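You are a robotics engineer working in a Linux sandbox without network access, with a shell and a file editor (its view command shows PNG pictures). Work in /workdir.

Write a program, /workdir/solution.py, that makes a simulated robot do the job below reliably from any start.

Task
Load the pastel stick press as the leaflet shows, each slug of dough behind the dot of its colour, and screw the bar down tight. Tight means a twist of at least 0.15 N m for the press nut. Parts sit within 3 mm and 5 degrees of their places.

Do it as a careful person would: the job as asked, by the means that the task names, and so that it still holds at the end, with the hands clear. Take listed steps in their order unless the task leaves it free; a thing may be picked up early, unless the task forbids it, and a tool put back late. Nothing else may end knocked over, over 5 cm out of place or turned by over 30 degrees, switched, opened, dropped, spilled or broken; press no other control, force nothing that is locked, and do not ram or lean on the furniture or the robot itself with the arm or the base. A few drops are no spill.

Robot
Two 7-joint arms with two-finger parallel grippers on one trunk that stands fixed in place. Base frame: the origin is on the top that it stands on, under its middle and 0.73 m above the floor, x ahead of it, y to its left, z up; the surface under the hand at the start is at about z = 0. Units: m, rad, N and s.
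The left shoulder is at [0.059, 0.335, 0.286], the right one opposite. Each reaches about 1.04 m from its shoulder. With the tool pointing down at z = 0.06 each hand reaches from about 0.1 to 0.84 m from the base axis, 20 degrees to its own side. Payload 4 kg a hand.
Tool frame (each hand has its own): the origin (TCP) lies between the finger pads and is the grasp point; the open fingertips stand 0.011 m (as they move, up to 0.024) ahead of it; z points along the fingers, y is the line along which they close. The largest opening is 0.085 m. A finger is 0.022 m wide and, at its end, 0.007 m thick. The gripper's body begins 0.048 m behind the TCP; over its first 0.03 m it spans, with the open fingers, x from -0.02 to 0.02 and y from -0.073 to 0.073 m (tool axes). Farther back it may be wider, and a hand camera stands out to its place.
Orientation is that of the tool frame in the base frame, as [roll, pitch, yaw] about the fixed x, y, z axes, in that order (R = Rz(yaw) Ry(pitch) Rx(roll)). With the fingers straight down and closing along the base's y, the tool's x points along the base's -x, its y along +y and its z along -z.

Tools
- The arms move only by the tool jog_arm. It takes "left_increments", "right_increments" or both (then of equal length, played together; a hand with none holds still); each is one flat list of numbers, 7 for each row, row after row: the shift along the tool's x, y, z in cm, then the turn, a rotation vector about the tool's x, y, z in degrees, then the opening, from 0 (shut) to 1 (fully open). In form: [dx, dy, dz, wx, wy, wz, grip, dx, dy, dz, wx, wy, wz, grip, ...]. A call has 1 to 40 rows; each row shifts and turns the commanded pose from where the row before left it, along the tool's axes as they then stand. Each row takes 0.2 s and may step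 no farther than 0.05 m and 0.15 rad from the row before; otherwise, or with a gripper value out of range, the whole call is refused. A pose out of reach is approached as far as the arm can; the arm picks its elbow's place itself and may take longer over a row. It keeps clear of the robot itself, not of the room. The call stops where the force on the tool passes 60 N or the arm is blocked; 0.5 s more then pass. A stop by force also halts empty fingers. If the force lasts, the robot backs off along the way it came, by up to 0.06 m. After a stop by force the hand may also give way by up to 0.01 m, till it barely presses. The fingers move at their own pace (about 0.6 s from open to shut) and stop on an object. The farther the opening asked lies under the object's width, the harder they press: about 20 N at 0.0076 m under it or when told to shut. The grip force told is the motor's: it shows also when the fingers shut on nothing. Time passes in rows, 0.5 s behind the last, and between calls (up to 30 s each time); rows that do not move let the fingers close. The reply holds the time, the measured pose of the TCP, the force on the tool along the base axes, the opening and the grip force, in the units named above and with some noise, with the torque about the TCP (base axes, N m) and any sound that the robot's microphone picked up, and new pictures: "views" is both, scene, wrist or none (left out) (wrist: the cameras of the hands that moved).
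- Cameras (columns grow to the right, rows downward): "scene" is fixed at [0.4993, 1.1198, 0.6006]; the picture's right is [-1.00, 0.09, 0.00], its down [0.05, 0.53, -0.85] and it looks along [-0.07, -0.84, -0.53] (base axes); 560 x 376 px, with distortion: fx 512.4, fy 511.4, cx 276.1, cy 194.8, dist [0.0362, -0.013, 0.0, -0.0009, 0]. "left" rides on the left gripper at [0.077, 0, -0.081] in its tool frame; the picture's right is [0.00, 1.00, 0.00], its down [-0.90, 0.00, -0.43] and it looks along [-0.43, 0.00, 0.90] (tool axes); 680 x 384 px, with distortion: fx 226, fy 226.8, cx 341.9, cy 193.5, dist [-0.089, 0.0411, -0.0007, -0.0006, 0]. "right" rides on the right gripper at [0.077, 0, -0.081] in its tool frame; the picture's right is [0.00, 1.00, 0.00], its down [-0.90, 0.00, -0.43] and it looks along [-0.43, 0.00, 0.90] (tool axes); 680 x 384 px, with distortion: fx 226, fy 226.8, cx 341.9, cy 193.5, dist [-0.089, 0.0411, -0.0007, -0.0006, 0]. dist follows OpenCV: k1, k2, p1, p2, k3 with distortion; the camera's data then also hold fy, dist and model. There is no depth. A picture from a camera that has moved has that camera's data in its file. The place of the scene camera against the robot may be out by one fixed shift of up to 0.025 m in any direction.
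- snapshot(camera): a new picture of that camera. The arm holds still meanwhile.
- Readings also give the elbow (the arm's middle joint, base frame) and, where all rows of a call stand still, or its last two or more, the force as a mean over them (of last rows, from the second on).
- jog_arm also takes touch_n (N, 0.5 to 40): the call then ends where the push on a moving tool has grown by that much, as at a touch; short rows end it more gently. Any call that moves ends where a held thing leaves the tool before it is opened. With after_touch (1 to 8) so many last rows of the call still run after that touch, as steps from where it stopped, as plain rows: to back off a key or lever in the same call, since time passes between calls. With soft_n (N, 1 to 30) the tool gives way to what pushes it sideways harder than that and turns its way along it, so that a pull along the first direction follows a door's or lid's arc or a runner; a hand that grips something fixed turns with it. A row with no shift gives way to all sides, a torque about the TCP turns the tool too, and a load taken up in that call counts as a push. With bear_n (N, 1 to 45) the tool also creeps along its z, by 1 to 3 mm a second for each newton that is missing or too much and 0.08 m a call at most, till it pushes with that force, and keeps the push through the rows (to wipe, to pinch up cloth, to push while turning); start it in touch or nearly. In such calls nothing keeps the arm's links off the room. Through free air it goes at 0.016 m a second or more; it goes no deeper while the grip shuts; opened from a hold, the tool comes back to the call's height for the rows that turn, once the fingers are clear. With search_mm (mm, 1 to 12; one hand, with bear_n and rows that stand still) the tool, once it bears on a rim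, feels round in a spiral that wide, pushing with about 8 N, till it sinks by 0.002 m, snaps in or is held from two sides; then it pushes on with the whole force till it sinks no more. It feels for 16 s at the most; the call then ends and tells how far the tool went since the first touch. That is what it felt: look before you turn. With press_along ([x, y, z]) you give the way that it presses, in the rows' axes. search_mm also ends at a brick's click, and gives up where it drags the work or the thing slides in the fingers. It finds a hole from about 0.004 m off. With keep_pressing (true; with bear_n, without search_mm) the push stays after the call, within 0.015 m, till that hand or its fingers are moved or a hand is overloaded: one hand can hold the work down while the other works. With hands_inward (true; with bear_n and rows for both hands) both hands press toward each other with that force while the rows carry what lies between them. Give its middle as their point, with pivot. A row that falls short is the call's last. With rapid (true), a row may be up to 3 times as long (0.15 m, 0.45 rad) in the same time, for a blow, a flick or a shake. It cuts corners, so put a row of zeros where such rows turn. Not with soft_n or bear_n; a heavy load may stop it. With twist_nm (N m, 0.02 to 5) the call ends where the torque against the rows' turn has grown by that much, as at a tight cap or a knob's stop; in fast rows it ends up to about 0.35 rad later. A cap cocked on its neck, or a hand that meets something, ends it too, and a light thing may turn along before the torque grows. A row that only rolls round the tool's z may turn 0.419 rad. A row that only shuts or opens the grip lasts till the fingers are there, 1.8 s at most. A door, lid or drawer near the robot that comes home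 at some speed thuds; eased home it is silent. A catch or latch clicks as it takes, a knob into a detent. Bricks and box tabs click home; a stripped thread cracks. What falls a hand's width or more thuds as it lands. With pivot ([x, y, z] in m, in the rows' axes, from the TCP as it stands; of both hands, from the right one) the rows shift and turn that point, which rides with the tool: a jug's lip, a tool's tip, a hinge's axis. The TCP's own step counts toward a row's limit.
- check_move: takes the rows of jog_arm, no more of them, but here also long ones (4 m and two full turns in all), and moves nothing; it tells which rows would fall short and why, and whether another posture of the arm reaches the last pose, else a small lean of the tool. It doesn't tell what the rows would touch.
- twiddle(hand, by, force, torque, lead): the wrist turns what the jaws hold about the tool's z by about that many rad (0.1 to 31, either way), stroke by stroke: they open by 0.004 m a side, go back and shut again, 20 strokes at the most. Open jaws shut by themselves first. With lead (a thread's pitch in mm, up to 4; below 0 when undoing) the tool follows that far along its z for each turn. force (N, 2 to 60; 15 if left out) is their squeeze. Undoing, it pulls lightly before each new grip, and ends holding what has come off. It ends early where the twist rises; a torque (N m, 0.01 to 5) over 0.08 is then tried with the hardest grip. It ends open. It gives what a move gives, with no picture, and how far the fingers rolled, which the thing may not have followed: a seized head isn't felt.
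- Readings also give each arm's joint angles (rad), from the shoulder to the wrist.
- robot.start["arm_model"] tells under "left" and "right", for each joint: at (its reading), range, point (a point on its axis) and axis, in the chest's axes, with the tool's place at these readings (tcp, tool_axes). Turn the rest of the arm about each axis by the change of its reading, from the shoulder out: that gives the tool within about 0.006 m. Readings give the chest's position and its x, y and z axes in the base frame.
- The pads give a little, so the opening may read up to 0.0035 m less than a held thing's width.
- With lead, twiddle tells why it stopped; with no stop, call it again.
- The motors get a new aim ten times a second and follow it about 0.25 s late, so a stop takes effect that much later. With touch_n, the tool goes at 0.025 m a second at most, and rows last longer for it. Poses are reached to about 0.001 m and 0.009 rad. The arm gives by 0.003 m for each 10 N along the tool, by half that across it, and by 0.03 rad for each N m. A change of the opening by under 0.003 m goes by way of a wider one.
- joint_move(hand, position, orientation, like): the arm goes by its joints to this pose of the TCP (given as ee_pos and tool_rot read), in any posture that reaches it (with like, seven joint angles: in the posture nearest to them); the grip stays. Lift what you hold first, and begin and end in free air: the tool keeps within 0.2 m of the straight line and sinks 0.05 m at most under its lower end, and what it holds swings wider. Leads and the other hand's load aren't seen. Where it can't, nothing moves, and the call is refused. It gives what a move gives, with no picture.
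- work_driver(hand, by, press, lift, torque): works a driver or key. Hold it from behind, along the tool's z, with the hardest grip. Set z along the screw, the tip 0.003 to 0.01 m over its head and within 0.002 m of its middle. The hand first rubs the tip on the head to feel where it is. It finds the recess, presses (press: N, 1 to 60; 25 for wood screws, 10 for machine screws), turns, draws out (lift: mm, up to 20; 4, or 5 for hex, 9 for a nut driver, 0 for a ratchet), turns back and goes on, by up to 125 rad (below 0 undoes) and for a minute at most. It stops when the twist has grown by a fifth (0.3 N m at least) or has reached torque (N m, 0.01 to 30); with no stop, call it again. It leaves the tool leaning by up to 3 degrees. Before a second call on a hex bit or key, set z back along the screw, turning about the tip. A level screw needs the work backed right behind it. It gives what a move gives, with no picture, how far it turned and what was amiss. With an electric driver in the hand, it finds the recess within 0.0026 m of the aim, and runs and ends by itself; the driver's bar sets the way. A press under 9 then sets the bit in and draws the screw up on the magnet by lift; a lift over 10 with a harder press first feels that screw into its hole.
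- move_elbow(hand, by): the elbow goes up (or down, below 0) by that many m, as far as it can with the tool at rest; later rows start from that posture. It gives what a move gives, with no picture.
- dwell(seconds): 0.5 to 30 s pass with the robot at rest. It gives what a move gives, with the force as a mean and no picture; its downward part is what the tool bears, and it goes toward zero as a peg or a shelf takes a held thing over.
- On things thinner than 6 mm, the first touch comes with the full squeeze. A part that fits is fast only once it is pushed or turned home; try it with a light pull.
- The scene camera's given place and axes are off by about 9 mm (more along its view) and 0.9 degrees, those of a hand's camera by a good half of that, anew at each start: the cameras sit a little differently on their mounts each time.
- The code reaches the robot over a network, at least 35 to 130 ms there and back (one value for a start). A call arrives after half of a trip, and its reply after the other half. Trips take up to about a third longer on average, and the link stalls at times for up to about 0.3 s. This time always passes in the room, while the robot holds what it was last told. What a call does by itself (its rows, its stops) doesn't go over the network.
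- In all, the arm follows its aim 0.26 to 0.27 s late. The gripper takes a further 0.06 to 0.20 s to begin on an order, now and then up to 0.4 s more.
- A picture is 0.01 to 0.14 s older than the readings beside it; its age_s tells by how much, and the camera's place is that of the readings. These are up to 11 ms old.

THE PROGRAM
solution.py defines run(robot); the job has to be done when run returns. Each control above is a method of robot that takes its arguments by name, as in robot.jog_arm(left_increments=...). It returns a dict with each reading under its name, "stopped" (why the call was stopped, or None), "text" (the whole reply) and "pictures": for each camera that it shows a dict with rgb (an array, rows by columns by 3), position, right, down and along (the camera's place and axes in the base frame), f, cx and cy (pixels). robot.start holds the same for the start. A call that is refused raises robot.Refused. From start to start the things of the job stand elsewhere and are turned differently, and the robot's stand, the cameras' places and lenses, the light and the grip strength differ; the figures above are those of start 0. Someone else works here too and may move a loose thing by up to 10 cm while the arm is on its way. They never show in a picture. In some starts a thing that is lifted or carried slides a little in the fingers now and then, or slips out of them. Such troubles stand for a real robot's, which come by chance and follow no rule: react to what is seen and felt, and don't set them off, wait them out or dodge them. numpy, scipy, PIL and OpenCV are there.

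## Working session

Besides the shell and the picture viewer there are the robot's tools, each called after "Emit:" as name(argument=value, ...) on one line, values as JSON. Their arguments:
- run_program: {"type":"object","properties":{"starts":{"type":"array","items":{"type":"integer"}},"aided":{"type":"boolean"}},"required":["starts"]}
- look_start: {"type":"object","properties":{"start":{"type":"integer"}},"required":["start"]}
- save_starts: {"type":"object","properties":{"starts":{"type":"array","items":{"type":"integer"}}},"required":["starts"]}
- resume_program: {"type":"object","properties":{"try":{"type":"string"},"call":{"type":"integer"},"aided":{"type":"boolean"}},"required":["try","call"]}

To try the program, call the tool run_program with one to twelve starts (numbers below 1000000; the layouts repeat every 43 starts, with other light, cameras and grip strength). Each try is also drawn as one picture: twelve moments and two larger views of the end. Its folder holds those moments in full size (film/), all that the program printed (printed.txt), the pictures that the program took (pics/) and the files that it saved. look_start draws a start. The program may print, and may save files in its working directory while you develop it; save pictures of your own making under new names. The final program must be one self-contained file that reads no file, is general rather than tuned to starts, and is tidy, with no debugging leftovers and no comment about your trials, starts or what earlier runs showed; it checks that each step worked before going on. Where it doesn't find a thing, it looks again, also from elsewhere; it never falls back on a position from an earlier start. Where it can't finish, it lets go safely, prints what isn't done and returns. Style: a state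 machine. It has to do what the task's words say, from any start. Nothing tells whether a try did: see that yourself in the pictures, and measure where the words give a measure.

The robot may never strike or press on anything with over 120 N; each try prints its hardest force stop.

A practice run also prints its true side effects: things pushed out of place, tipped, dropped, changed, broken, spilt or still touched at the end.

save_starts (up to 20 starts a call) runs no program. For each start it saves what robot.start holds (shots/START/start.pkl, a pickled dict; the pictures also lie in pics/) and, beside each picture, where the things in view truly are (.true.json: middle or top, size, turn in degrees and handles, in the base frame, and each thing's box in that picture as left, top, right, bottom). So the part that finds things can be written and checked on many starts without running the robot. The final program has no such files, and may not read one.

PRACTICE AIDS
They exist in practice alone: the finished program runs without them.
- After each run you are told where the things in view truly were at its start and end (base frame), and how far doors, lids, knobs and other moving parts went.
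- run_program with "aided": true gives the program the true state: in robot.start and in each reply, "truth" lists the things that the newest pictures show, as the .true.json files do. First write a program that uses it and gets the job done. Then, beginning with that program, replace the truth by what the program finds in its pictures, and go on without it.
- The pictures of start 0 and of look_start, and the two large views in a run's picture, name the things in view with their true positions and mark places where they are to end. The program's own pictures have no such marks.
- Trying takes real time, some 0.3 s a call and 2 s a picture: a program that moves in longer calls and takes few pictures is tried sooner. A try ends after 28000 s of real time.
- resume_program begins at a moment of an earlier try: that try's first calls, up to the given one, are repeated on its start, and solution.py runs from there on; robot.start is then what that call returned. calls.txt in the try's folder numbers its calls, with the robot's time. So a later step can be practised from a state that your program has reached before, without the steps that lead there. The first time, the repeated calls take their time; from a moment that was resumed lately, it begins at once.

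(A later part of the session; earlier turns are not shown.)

View /workdir/tmp/a.png

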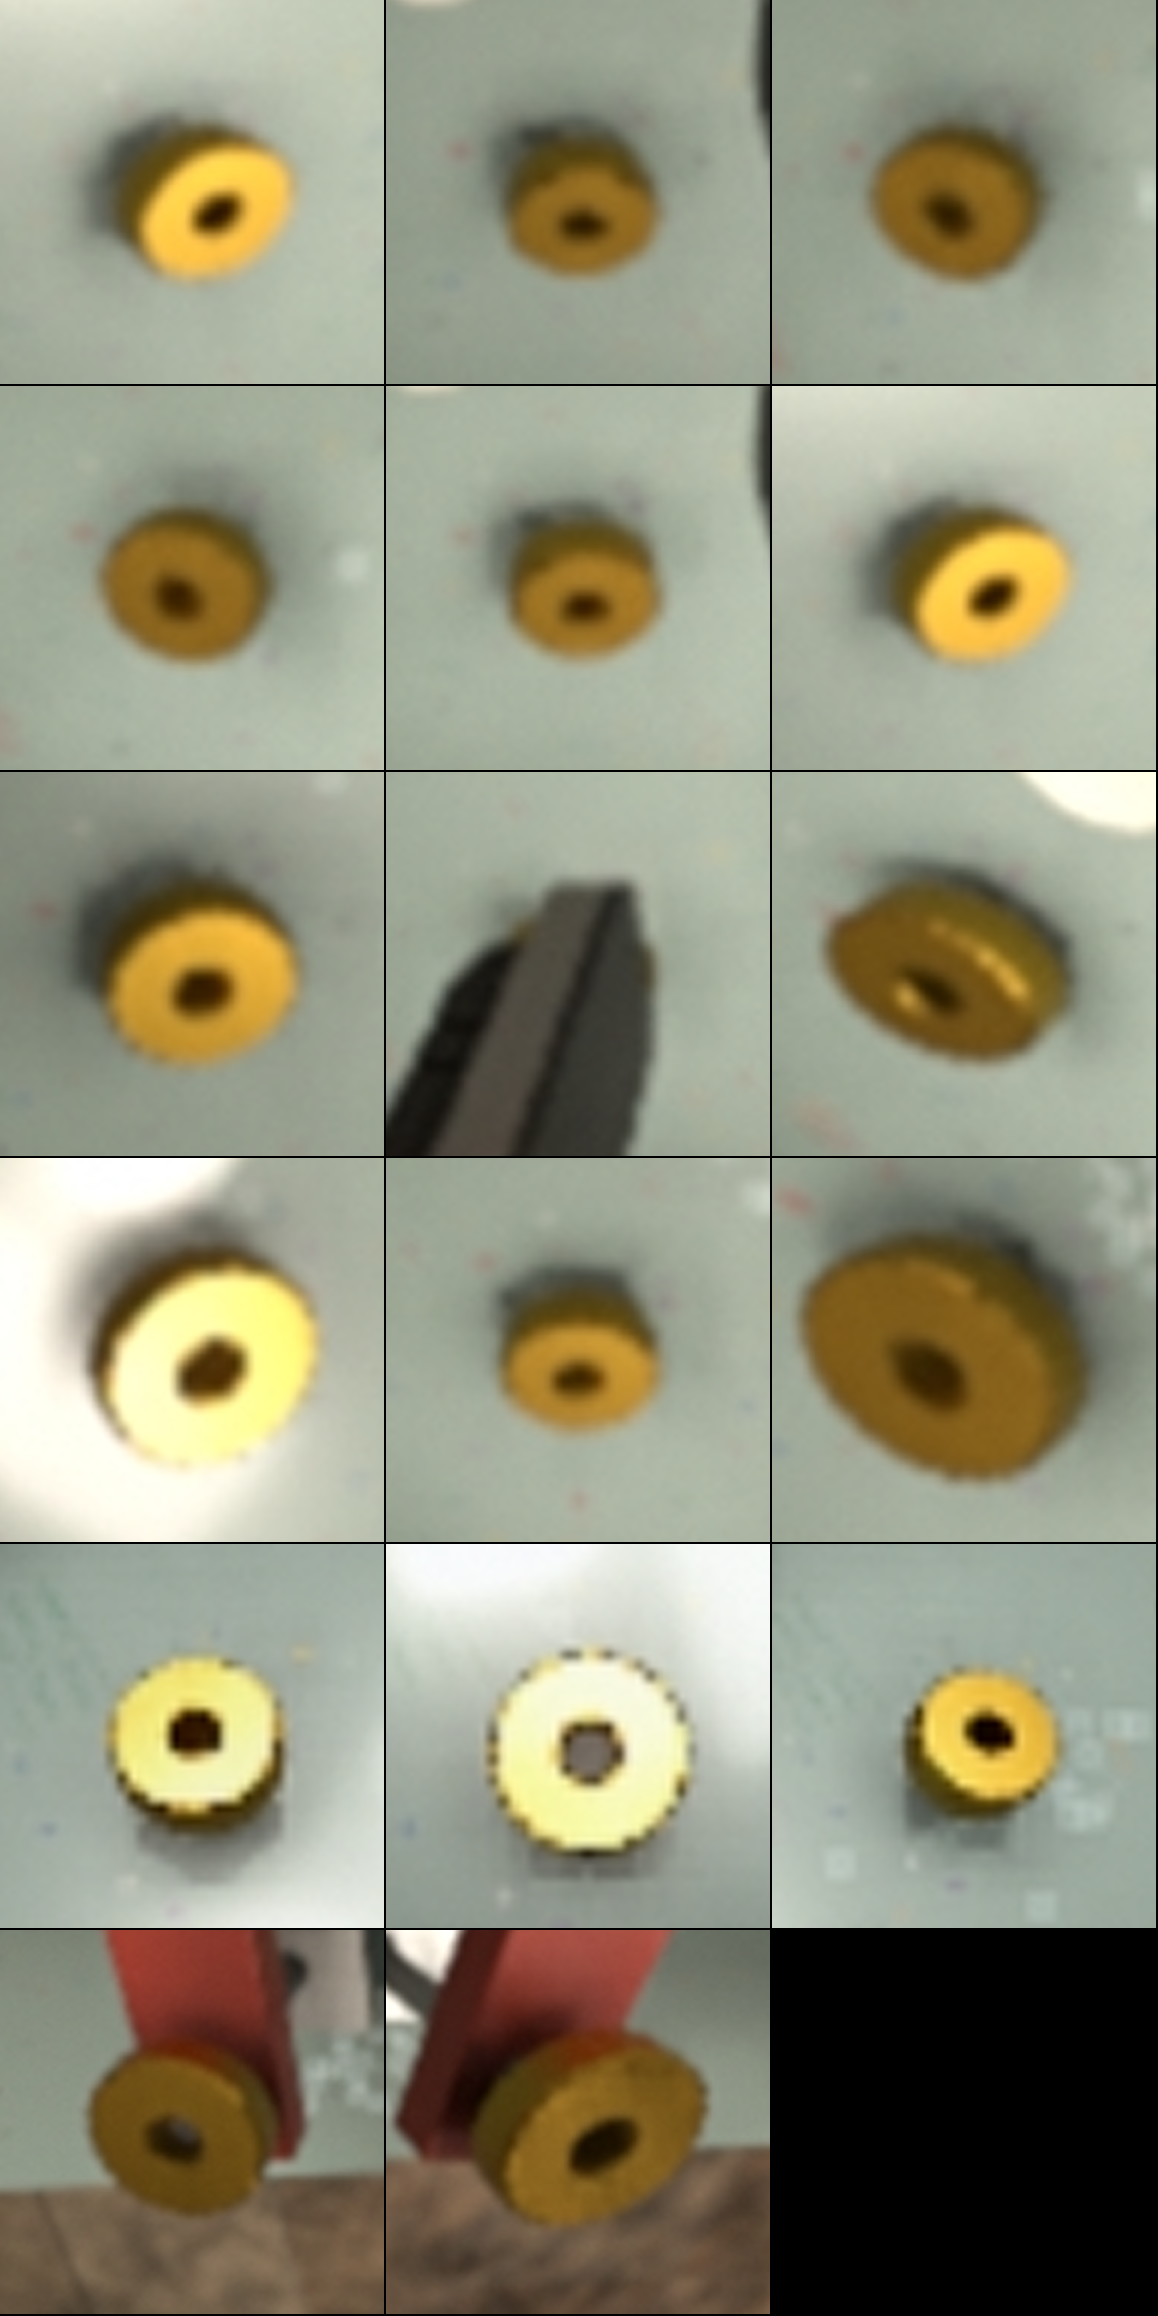

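```bash
cd /workdir && ls && wc -l dev/src/*
```

```text
dev
pics
runs
shots
solution.py
start0
tmp
   25 dev/src/00_head.py
  113 dev/src/10_geometry.py
  161 dev/src/12_shapes.py
   22 dev/src/13_steps.py
  124 dev/src/15_camera.py
   87 dev/src/16_fit.py
   41 dev/src/17_chart.py
  135 dev/src/18_find.py
  230 dev/src/19_bench.py
  196 dev/src/20_arm.py
  292 dev/src/25_plan.py
  432 dev/src/30_job.py
 1858 total
```

```bash
cd /workdir && cat dev/src/00* dev/src/10* dev/src/12* dev/src/13* dev/src/15*
```

```text
"""Loads the pastel stick press as its leaflet shows and screws the bar down.

Order: mould tubes on the studs, guide plate, slugs behind their dots, rammers, bar, nuts.
Lengths are in mm and angles in rad, except where the robot's controls are called.
"""
from collections import Counter
from contextlib import suppress
from copy import copy
from dataclasses import dataclass, field, replace
from enum import Enum, auto
from functools import cached_property, lru_cache

import cv2
import numpy as np
from scipy import ndimage
from scipy.spatial.transform import Rotation

PI = np.pi
DEG = PI / 180
UP = np.array([0.0, 0.0, 1.0])


class Trouble(Exception):
    """A step did not work out."""


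# ---------------------------------------------------------------- geometry

def vec(*values):
    return np.array(values, float)


def norm(v):
    return np.sqrt(np.einsum("...i,...i", v, v))


def unit(v):
    return v / np.maximum(norm(v), 1e-9)[..., None]


def wrap(angle, period=2 * PI):
    return (angle + period / 2) % period - period / 2


def heading(angle):
    return np.stack([np.cos(angle), np.sin(angle), np.zeros_like(angle)], -1)


def bearing(v):
    return np.arctan2(v[..., 1], v[..., 0])


def at_height(point, z):
    return vec(point[0], point[1], z)


def turn(rotvec):
    return cv2.Rodrigues(np.asarray(rotvec, float))[0]


def turn_of(matrix):
    return Rotation.from_matrix(matrix).as_rotvec()


def yawed(angle):
    return turn(UP * angle)


def turn_between(a, b):
    """The shortest turn that takes direction a to direction b."""
    axis = np.cross(a, b)
    return unit(axis) * np.arctan2(norm(axis), a @ b)


TOOL_DOWN = np.diag([-1.0, 1.0, -1.0])


def tool_axes(yaw, pitch=0.0):
    """The tool facing yaw with its camera behind it; pitch swings the fingers forward."""
    return yawed(yaw) @ turn(vec(0, -pitch, 0)) @ TOOL_DOWN


def lean_and_yaw(axes):
    lean = turn_between(-UP, axes[:, 2])
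    return lean, bearing(-(turn(-lean) @ axes)[:, 0])


@dataclass(frozen=True)
class Pose:
    at: np.ndarray
    axes: np.ndarray

    def __matmul__(self, other):
        return Pose(self.outer(other.at), self.axes @ other.axes)

    def outer(self, points):
        return points @ self.axes.T + self.at

    def inner(self, points):
        return (points - self.at) @ self.axes

    def inverse(self):
        return Pose(-self.at @ self.axes, self.axes.T)

    def shifted(self, by):
        return Pose(self.at + by, self.axes)

    def toward(self, other, share):
        return Pose(self.at + share * (other.at - self.at),
                    self.axes @ turn(share * turn_of(self.axes.T @ other.axes)))

    def angle_to(self, other):
        return norm(turn_of(self.axes.T @ other.axes))


def level_pose(x, y, z=0.0, yaw=0.0):
    return Pose(vec(x, y, z), yawed(yaw))


def straight(start, end, step=45.0, swing=0.14):
    """Poses along the straight way from start (left out) to end."""
    count = int(max(1, np.ceil(norm(end.at - start.at) / step), np.ceil(start.angle_to(end) / swing)))
    return [start.toward(end, (i + 1) / count) for i in range(count)]


def paced(start, path, pace=44.0, ease=1.0):
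    """Poses along the path, one to a row: speeding up to pace, and slowing down to ease at the end."""
    poses = [start, *path]
    effort = np.cumsum([0] + [max(norm(b.at - a.at), 320 * a.angle_to(b)) + 1e-6 for a, b in zip(poses, poses[1:])])
    rows, done = [], 0.0
    while True:
        done += min(pace, 12 + done, max(ease, (effort[-1] - done) / 2))
        if done >= effort[-1]:
            return rows + [poses[-1]]
        mark = np.interp(done, effort, range(len(poses)))
        rows.append(poses[int(mark)].toward(poses[int(mark) + 1], mark % 1))


# ---------------------------------------------------------------- the things and their shapes

def block(length, width, low, high, x=0.0, y=0.0):
    return x, y, length / 2, width / 2, 0.0, low, high


def rod(radius, low, high, x=0.0, y=0.0):
    return x, y, 0.0, 0.0, radius, low, high


def ring_edge(x, y, z, radius):
    angles = np.linspace(0, 2 * PI, 12 + 2 * int(radius / 1.5), endpoint=False)
    return np.c_[vec(x, y, z) + radius * heading(angles), heading(angles + PI / 2)]


def line_edge(a, b):
    count = int(np.clip(norm(b - a) / 4, 2, 36))
    shares = (np.arange(count)[:, None] + 0.5) / count
    return np.c_[a + shares * (b - a), np.tile(unit(b - a), (count, 1))]


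class Shape:
    """Blocks and rods along the z axis, with rings (x, y, z, radius) for holes and marks."""

    def __init__(self, name, colour, solids, rings=()):
        self.name, self.colour, self.solids, self.rings = name, colour, np.array(solids), rings
        self.clear = colour == "clear"
        self.height = self.solids[:, 6].max()
        self.length, self.width = 2 * (self.solids[:, 2:4] + self.solids[:, 4:5]).max(0)
        self.middle = vec(*self.solids[0, :2], self.height / 2)
        self.round = not self.solids[:, 2].any()
        self.headed = self.round and len(solids) > 1          # it matters which end is up
        self.extent = norm(vec(self.length, self.width, self.height)) / 2

    def radius(self, heights):
        """Of a round shape, at each of the heights."""
        return self.solids[np.searchsorted(self.solids[:, 6], heights), 4]

    def distance(self, points):
        """From each point to the surface, below zero inside."""
        x, y, half_x, half_y, radius, low, high = self.solids.T
        dx, dy = np.abs(points[..., :1] - x) - half_x, np.abs(points[..., 1:2] - y) - half_y
        side = np.hypot(np.maximum(dx, 0), np.maximum(dy, 0)) + np.minimum(np.maximum(dx, dy), 0) - radius
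        end = np.maximum(low - points[..., 2:], points[..., 2:] - high)
        return (np.hypot(np.maximum(side, 0), np.maximum(end, 0)) + np.minimum(np.maximum(side, end), 0)).min(-1)

    @cached_property
    def creases(self):
        edges = [ring_edge(*ring) for ring in self.rings]
        for x, y, half_x, half_y, radius, low, high in self.solids:
            for z in (low, high) if high - low > 5 else (high,):
                corners = vec(x, y, z) + np.array([(1, 1, 0), (-1, 1, 0), (-1, -1, 0), (1, -1, 0)]) * (half_x, half_y, 0)
                edges += [ring_edge(x, y, z, radius)] if radius else map(line_edge, corners, np.roll(corners, -1, 0))
        return np.vstack(edges)

    def edges(self, eye):
        """Points (first three columns) and directions of all creases, and of the rods' sides as seen from eye."""
        edges = [self.creases]
        for x, y, _, _, radius, low, high in self.solids[self.solids[:, 4] > 0]:
            sight = eye - vec(x, y, eye[2])
            spread = np.arccos(radius / max(norm(sight), radius))
            for side, ends in ((-1, (high, low)), (1, (low, high))):
                foot = vec(x, y, 0) + radius * heading(bearing(sight) + side * spread)
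                edges.append(line_edge(foot + UP * ends[0], foot + UP * ends[1]))
        return np.vstack(edges)

    @cached_property
    def balls(self):
        """Balls (x, y, z, radius) that roughly fill the shape."""
        spans = [np.linspace(-1, 1, 1 + int(size / 14 + 0.5) * 2) * max(size / 2 - 4, 0)
                 for size in (self.length, self.width, self.height)]
        points = np.stack(np.meshgrid(*spans), -1).reshape(-1, 3) + self.middle
        depth = -self.distance(points)
        return np.c_[points, depth][depth > 0]


PITCH, POST_X, DOT_Y = 38.0, 112.0, -33.0
SLOTS = PITCH * np.arange(-2, 3)
POSTS = (-POST_X, POST_X)
DECK, STUD_TOP, COLLAR_TOP, POST_TOP = 16.0, 22.0, 46.0, 134.0
LEAFLET_LEAN = 25 * DEG

BASE = Shape("press base", "dark teal",
             [block(260, 90, 0, DECK)] + [rod(8, DECK, COLLAR_TOP, x) for x in POSTS]
             + [rod(3.8, COLLAR_TOP, POST_TOP, x) for x in POSTS],
             [(x, DOT_Y, DECK + 0.2, 8.5) for x in SLOTS])
PLATE = Shape("guide plate", "steel", [block(256, 36, 0, 10)],
              [(x, 0, 10, 11.8) for x in SLOTS] + [(x, 0, 10, 4.6) for x in POSTS])
BAR = Shape("bar", "red", [block(256, 26, 0, 14)], [(x, 0, 14, 4.6) for x in POSTS])
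TUBE = Shape("tube", "clear", [rod(11.1, 0, 60)], [(0, 0, z, 8.1) for z in (0, 60)])
SLUGS = [Shape(f"{colour} slug", colour, [rod(7.1, 0, 40)]) for colour in ("red", "yellow", "green", "blue", "purple")]
RAMMER = Shape("rammer", "steel", [rod(7.2, 0, 28), rod(10.8, 28, 44)])
NUT = Shape("nut", "brass", [rod(11, 0, 4), rod(14.7, 4, 14)], [(0, 0, z, 4.4) for z in (0, 14)])
RACK_HOLES = np.array([(26.0 * k, 23.0 if k % 2 else -23.0, 4.0) for k in range(-2, 3)])
RACKS = [Shape("rack", "wood", [block(140, 80, 0, height)], [(x, y, height, radius) for x, y, _ in RACK_HOLES])
         for height, radius in ((12, 12.0), (12, 8.2), (20, 8.2))]
LEAFLET = Shape("leaflet", "paper", [block(420, 297, -1, 3, y=151)])
PEDESTAL = Shape("pedestal", "", [rod(48, 0, 200), rod(80, 200, 400)])
TRUNK = Shape("trunk", "", [rod(55, 0, 650)])


@dataclass(eq=False)
class Thing:
    shape: Shape
    pose: Pose
    score: float = 0.0

    @property
    def middle(self):
        return self.pose.outer(self.shape.middle)

    @property
    def axis(self):
        return self.pose.axes[:, 2]

    @property
    def upright(self):
        return self.axis[2] > np.cos(10 * DEG)

    @property
    def balls(self):
        return np.c_[self.pose.outer(self.shape.balls[:, :3]), self.shape.balls[:, 3]]

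    def distance(self, points):
        return self.shape.distance(self.pose.inner(points))

    def hides(self, points, eye):
        """Which of the points it covers, seen from eye."""
        if self.shape.clear:
            return np.zeros(points.shape[:-1], bool)
        way, gone = unit(eye - points), 1.5
        for _ in range(14):
            room = self.distance(points + way * np.minimum(gone, norm(eye - points))[..., None])
            gone = gone + np.where(room < -0.05, 0, np.maximum(room, 0) + 1.0)
        return room < -0.05


FULL_GAP = 85.4


def fingertip(gap):
    """How far the fingertips stand ahead of the TCP."""
    return np.interp(gap, [0, 12, 26, 38, 52, 68, 85], [24.0, 24.4, 24.1, 22.8, 20.8, 17.0, 11.0])


@lru_cache(maxsize=None)
def hand_balls(gap):
    """Balls (x, y, z, radius) in the tool frame that fill the hand, from the fingertips to the wrist."""
    y, tip = gap / 2, fingertip(gap)
    knuckle = vec(59 + 5 * np.sin(gap / 30), -67 - 0.28 * gap, 9)
    finger = [(x, y + 3.7, tip - back, 3.7) for x in (-7.5, -2.5, 2.5, 7.5) for back in np.arange(3.7, 40, 6.5)]
    finger += [(x, y + out, tip - 1, 1) for x in (-10, -3.5, 3.5, 10) for out in (1, 6.5)]
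    finger += [(x, y + 9.5, tip - back, 4) for x in (-4, 4) for back in np.arange(10, 42, 6)]
    for share in np.linspace(0, 1, 5):
        finger += [(x, *(vec(y + 22, tip - 50, 9) * (1 - share) + share * knuckle)) for x in (-7, 7)]
        finger += [(x, *(vec(y + 8, tip - 47, 7) * (1 - share) + share * vec(13, -84, 7))) for x in (-13, 0, 13)]
    body = [(0, 0, -68, 18), (0, 22, -86, 21), (0, -22, -86, 21), (-40, 0, -102, 25), (80, 0, -101, 21), (52, 0, -115, 12)]
    body += [(0, 0, z, 45) for z in range(-135, -330, -35)] + [(60, side, -158, 27) for side in (-25, 0, 25)]
    return np.vstack([finger, np.array(finger) * (1, -1, 1, 1), body])


# ---------------------------------------------------------------- the steps of the leaflet

@dataclass(frozen=True)
class Step:
    """One part to go onto the press. Heights are those of the part's foot."""
    name: str
    shape: Shape
    x: float
    mouth: float       # where it first meets the press
    release: float     # where the hand lets go
    seat: float        # where it comes to rest


RAMMER_SEAT = STUD_TOP + SLUGS[0].height
BAR_SEAT = RAMMER_SEAT + RAMMER.height
TUBE_TOP, NUT_START, NUT_SEAT = DECK + TUBE.height, POST_TOP - 6, BAR_SEAT + BAR.height
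STEPS = ([Step(f"tube {i + 1}", TUBE, x, STUD_TOP, DECK, DECK) for i, x in enumerate(SLOTS)]
         + [Step(PLATE.name, PLATE, 0, POST_TOP, COLLAR_TOP, COLLAR_TOP)]
         + [Step(slug.name, slug, x, TUBE_TOP, TUBE_TOP - 15, STUD_TOP) for slug, x in zip(SLUGS, SLOTS)]
         + [Step(f"rammer {i + 1}", RAMMER, x, TUBE_TOP, RAMMER_SEAT, RAMMER_SEAT) for i, x in enumerate(SLOTS)]
         + [Step(BAR.name, BAR, 0, POST_TOP, BAR_SEAT, BAR_SEAT)]
         + [Step(f"nut {i + 1}", NUT, x, POST_TOP, NUT_START, NUT_START) for i, x in enumerate(POSTS)])
# ---------------------------------------------------------------- the cameras

CAMERA_TILT = np.arcsin(0.43)
CAMERA_MOUNT = Pose(vec(77, 0, -81.2), np.array([[0, -np.cos(CAMERA_TILT), -np.sin(CAMERA_TILT)],
                                                 [1, 0, 0],
                                                 [0, -np.sin(CAMERA_TILT), np.cos(CAMERA_TILT)]]))
BENCH_TONE = np.float32([0.0, -0.15, -0.02])


@dataclass(eq=False)
class Lens:
    """What is learnt about how a camera sits on its mount."""
    error: np.ndarray = field(default_factory=lambda: np.zeros(9))   # shift, turn (mrad), f, cx, cy


class View:
    """A picture and the place it was taken from."""

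    def __init__(self, picture, lens, tool=None, gap=None, load=None):
        self.picture, self.lens, self.tool, self.gap, self.load = picture, lens, tool, gap, load
        self.rgb = picture["rgb"]
        self.focal = vec(picture["f"], picture.get("fy", picture["f"]))
        self.centre = vec(picture["cx"], picture["cy"])
        self.distortion = vec(*picture.get("dist", np.zeros(5)))
        if tool is None:
            axes = np.array([picture["right"], picture["down"], picture["along"]]).T
            self.nominal = Pose(1000 * vec(*picture["position"]), axes)
        else:
            self.nominal = tool @ CAMERA_MOUNT

    def renewed(self):
        """The same view, worked out afresh with what is now known of the lens."""
        return View(self.picture, self.lens, self.tool, self.gap, self.load)

    def taken_from(self, tool):
        """The view as if the hand had stood elsewhere."""
        other = copy(self)
        other.open, other.nominal = self.open, tool @ CAMERA_MOUNT
        return other

    @property
    def eye(self):
        return self.nominal @ Pose(self.lens.error[:3], turn(self.lens.error[3:6] / 1000))

    def pixels(self, points):
        """Where points show in the picture; far outside it if they lie behind the camera."""
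        eye, kind = self.eye, points.dtype
        local = (points.reshape(-1, 3) - eye.at.astype(kind)) @ eye.axes.astype(kind)
        depth = np.maximum(local[:, 2], 1.0)
        x, y = np.clip(local[:, 0] / depth, -4, 4), np.clip(local[:, 1] / depth, -4, 4)
        k1, k2, p1, p2, k3 = self.distortion.tolist()
        fx, fy, cx, cy = np.r_[self.focal + self.lens.error[6], self.centre + self.lens.error[7:]].tolist()
        r = x * x + y * y
        near = np.minimum(r, 3.5)
        scale = 1 + near * (k1 + near * (k2 + near * k3)) + 2 * (p1 * y + p2 * x)
        return np.stack([(x * scale + p2 * r) * fx + cx, (y * scale + p1 * r) * fy + cy], -1).reshape(*points.shape[:-1], 2)

    def nearness(self, points):
        """How much the picture counts for points at this distance."""
        return 1 / (0.5 + (norm(points - self.eye.at) / (2.6 * self.focal[0])) ** 3)

    def cover(self, points):
        return sample(self.open, self.pixels(points)) * self.nearness(points)

    @cached_property
    def open(self):
        """1 where the picture shows the room, 0 at its border and where the hand and its load are."""
        mask = np.zeros(self.rgb.shape[:2], np.float32)
        mask[3:-3, 3:-3] = 1
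        if self.tool is not None:
            mask[-45:] = 0
            balls = hand_balls(round(self.gap))
            balls = balls[balls[:, 2] > -62]
            if self.load:
                balls = np.vstack([balls, self.load.balls + (0, 0, 0, 1.5)])
            centres = self.tool.outer(balls[:, :3])
            sizes = (balls[:, 3] + 1.5) * self.focal[0] / np.maximum(self.eye.inner(centres)[:, 2], 25)
            for pixel, size in zip(self.pixels(centres), sizes):
                cv2.circle(mask, np.rint(pixel).astype(int).tolist(), int(size + 1.5), 0, -1)
        return mask

    @cached_property
    def smooth(self):
        return cv2.GaussianBlur(self.rgb.astype(np.float32), (0, 0), 0.7)

    @cached_property
    def tones(self):
        """Lightness, redness and blueness as logarithms, with the bench's own colour at BENCH_TONE."""
        red, green, blue = np.moveaxis(np.log(self.smooth + 8), -1, 0)
        tones = np.dstack([(red + green + blue) / 3, red - green, blue - green])
        plain = tones[::4, ::4][(self.open[::4, ::4] > 0) & (np.abs(tones[::4, ::4, 0] - 4.8) < 0.6)]
        if len(plain) > 100:
            greenest = plain[np.argsort(plain[:, 1])][len(plain) // 10:len(plain) // 3]
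            tones -= np.median(greenest, 0) - BENCH_TONE
        return tones

    @cached_property
    def grain(self):
        """The direction across the edge at each pixel, as cosine and sine of twice its angle, whatever the contrast."""
        level = np.log(self.smooth + 25)
        dx, dy = (cv2.Scharr(level, -1, *order, scale=1 / 32) for order in ((1, 0), (0, 1)))
        power = (dx * dx + dy * dy).mean(-1)
        floor = 3 * float(np.percentile(power[::3, ::3], 30)) + 0.004 ** 2 + 0.25 * cv2.GaussianBlur(power, (0, 0), 2)
        return np.dstack([(dx * dx - dy * dy).mean(-1), 2 * (dx * dy).mean(-1)]) * (self.open / (power + floor))[..., None]

    def edge_match(self, points, directions):
        """For each point, from -1 to 1: how well the picture has an edge there along its direction."""
        pixels = self.pixels(points)
        dx, dy = np.moveaxis(self.pixels(points + directions) - pixels, -1, 0)
        grain = sample(self.grain, pixels)
        match = (grain[..., 0] * (dy * dy - dx * dx) - grain[..., 1] * 2 * dx * dy) / (dx * dx + dy * dy + 1e-12)
        return match, sample(self.open, pixels)


def sample(image, pixels, outside=0.0):
    """The image's values at pixels of any shape."""
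    shape = pixels.shape[:-1]
    flat = pixels.reshape(-1, 2).astype(np.float32)
    padded = np.zeros((-(-max(len(flat), 1) // 512) * 512, 2), np.float32)
    padded[:len(flat)] = flat
    values = cv2.remap(image, padded.reshape(-1, 512, 2), None, cv2.INTER_LINEAR, borderValue=(outside,) * 4)
    return values.reshape(len(padded), -1)[:len(flat)].reshape(shape + image.shape[2:])
```

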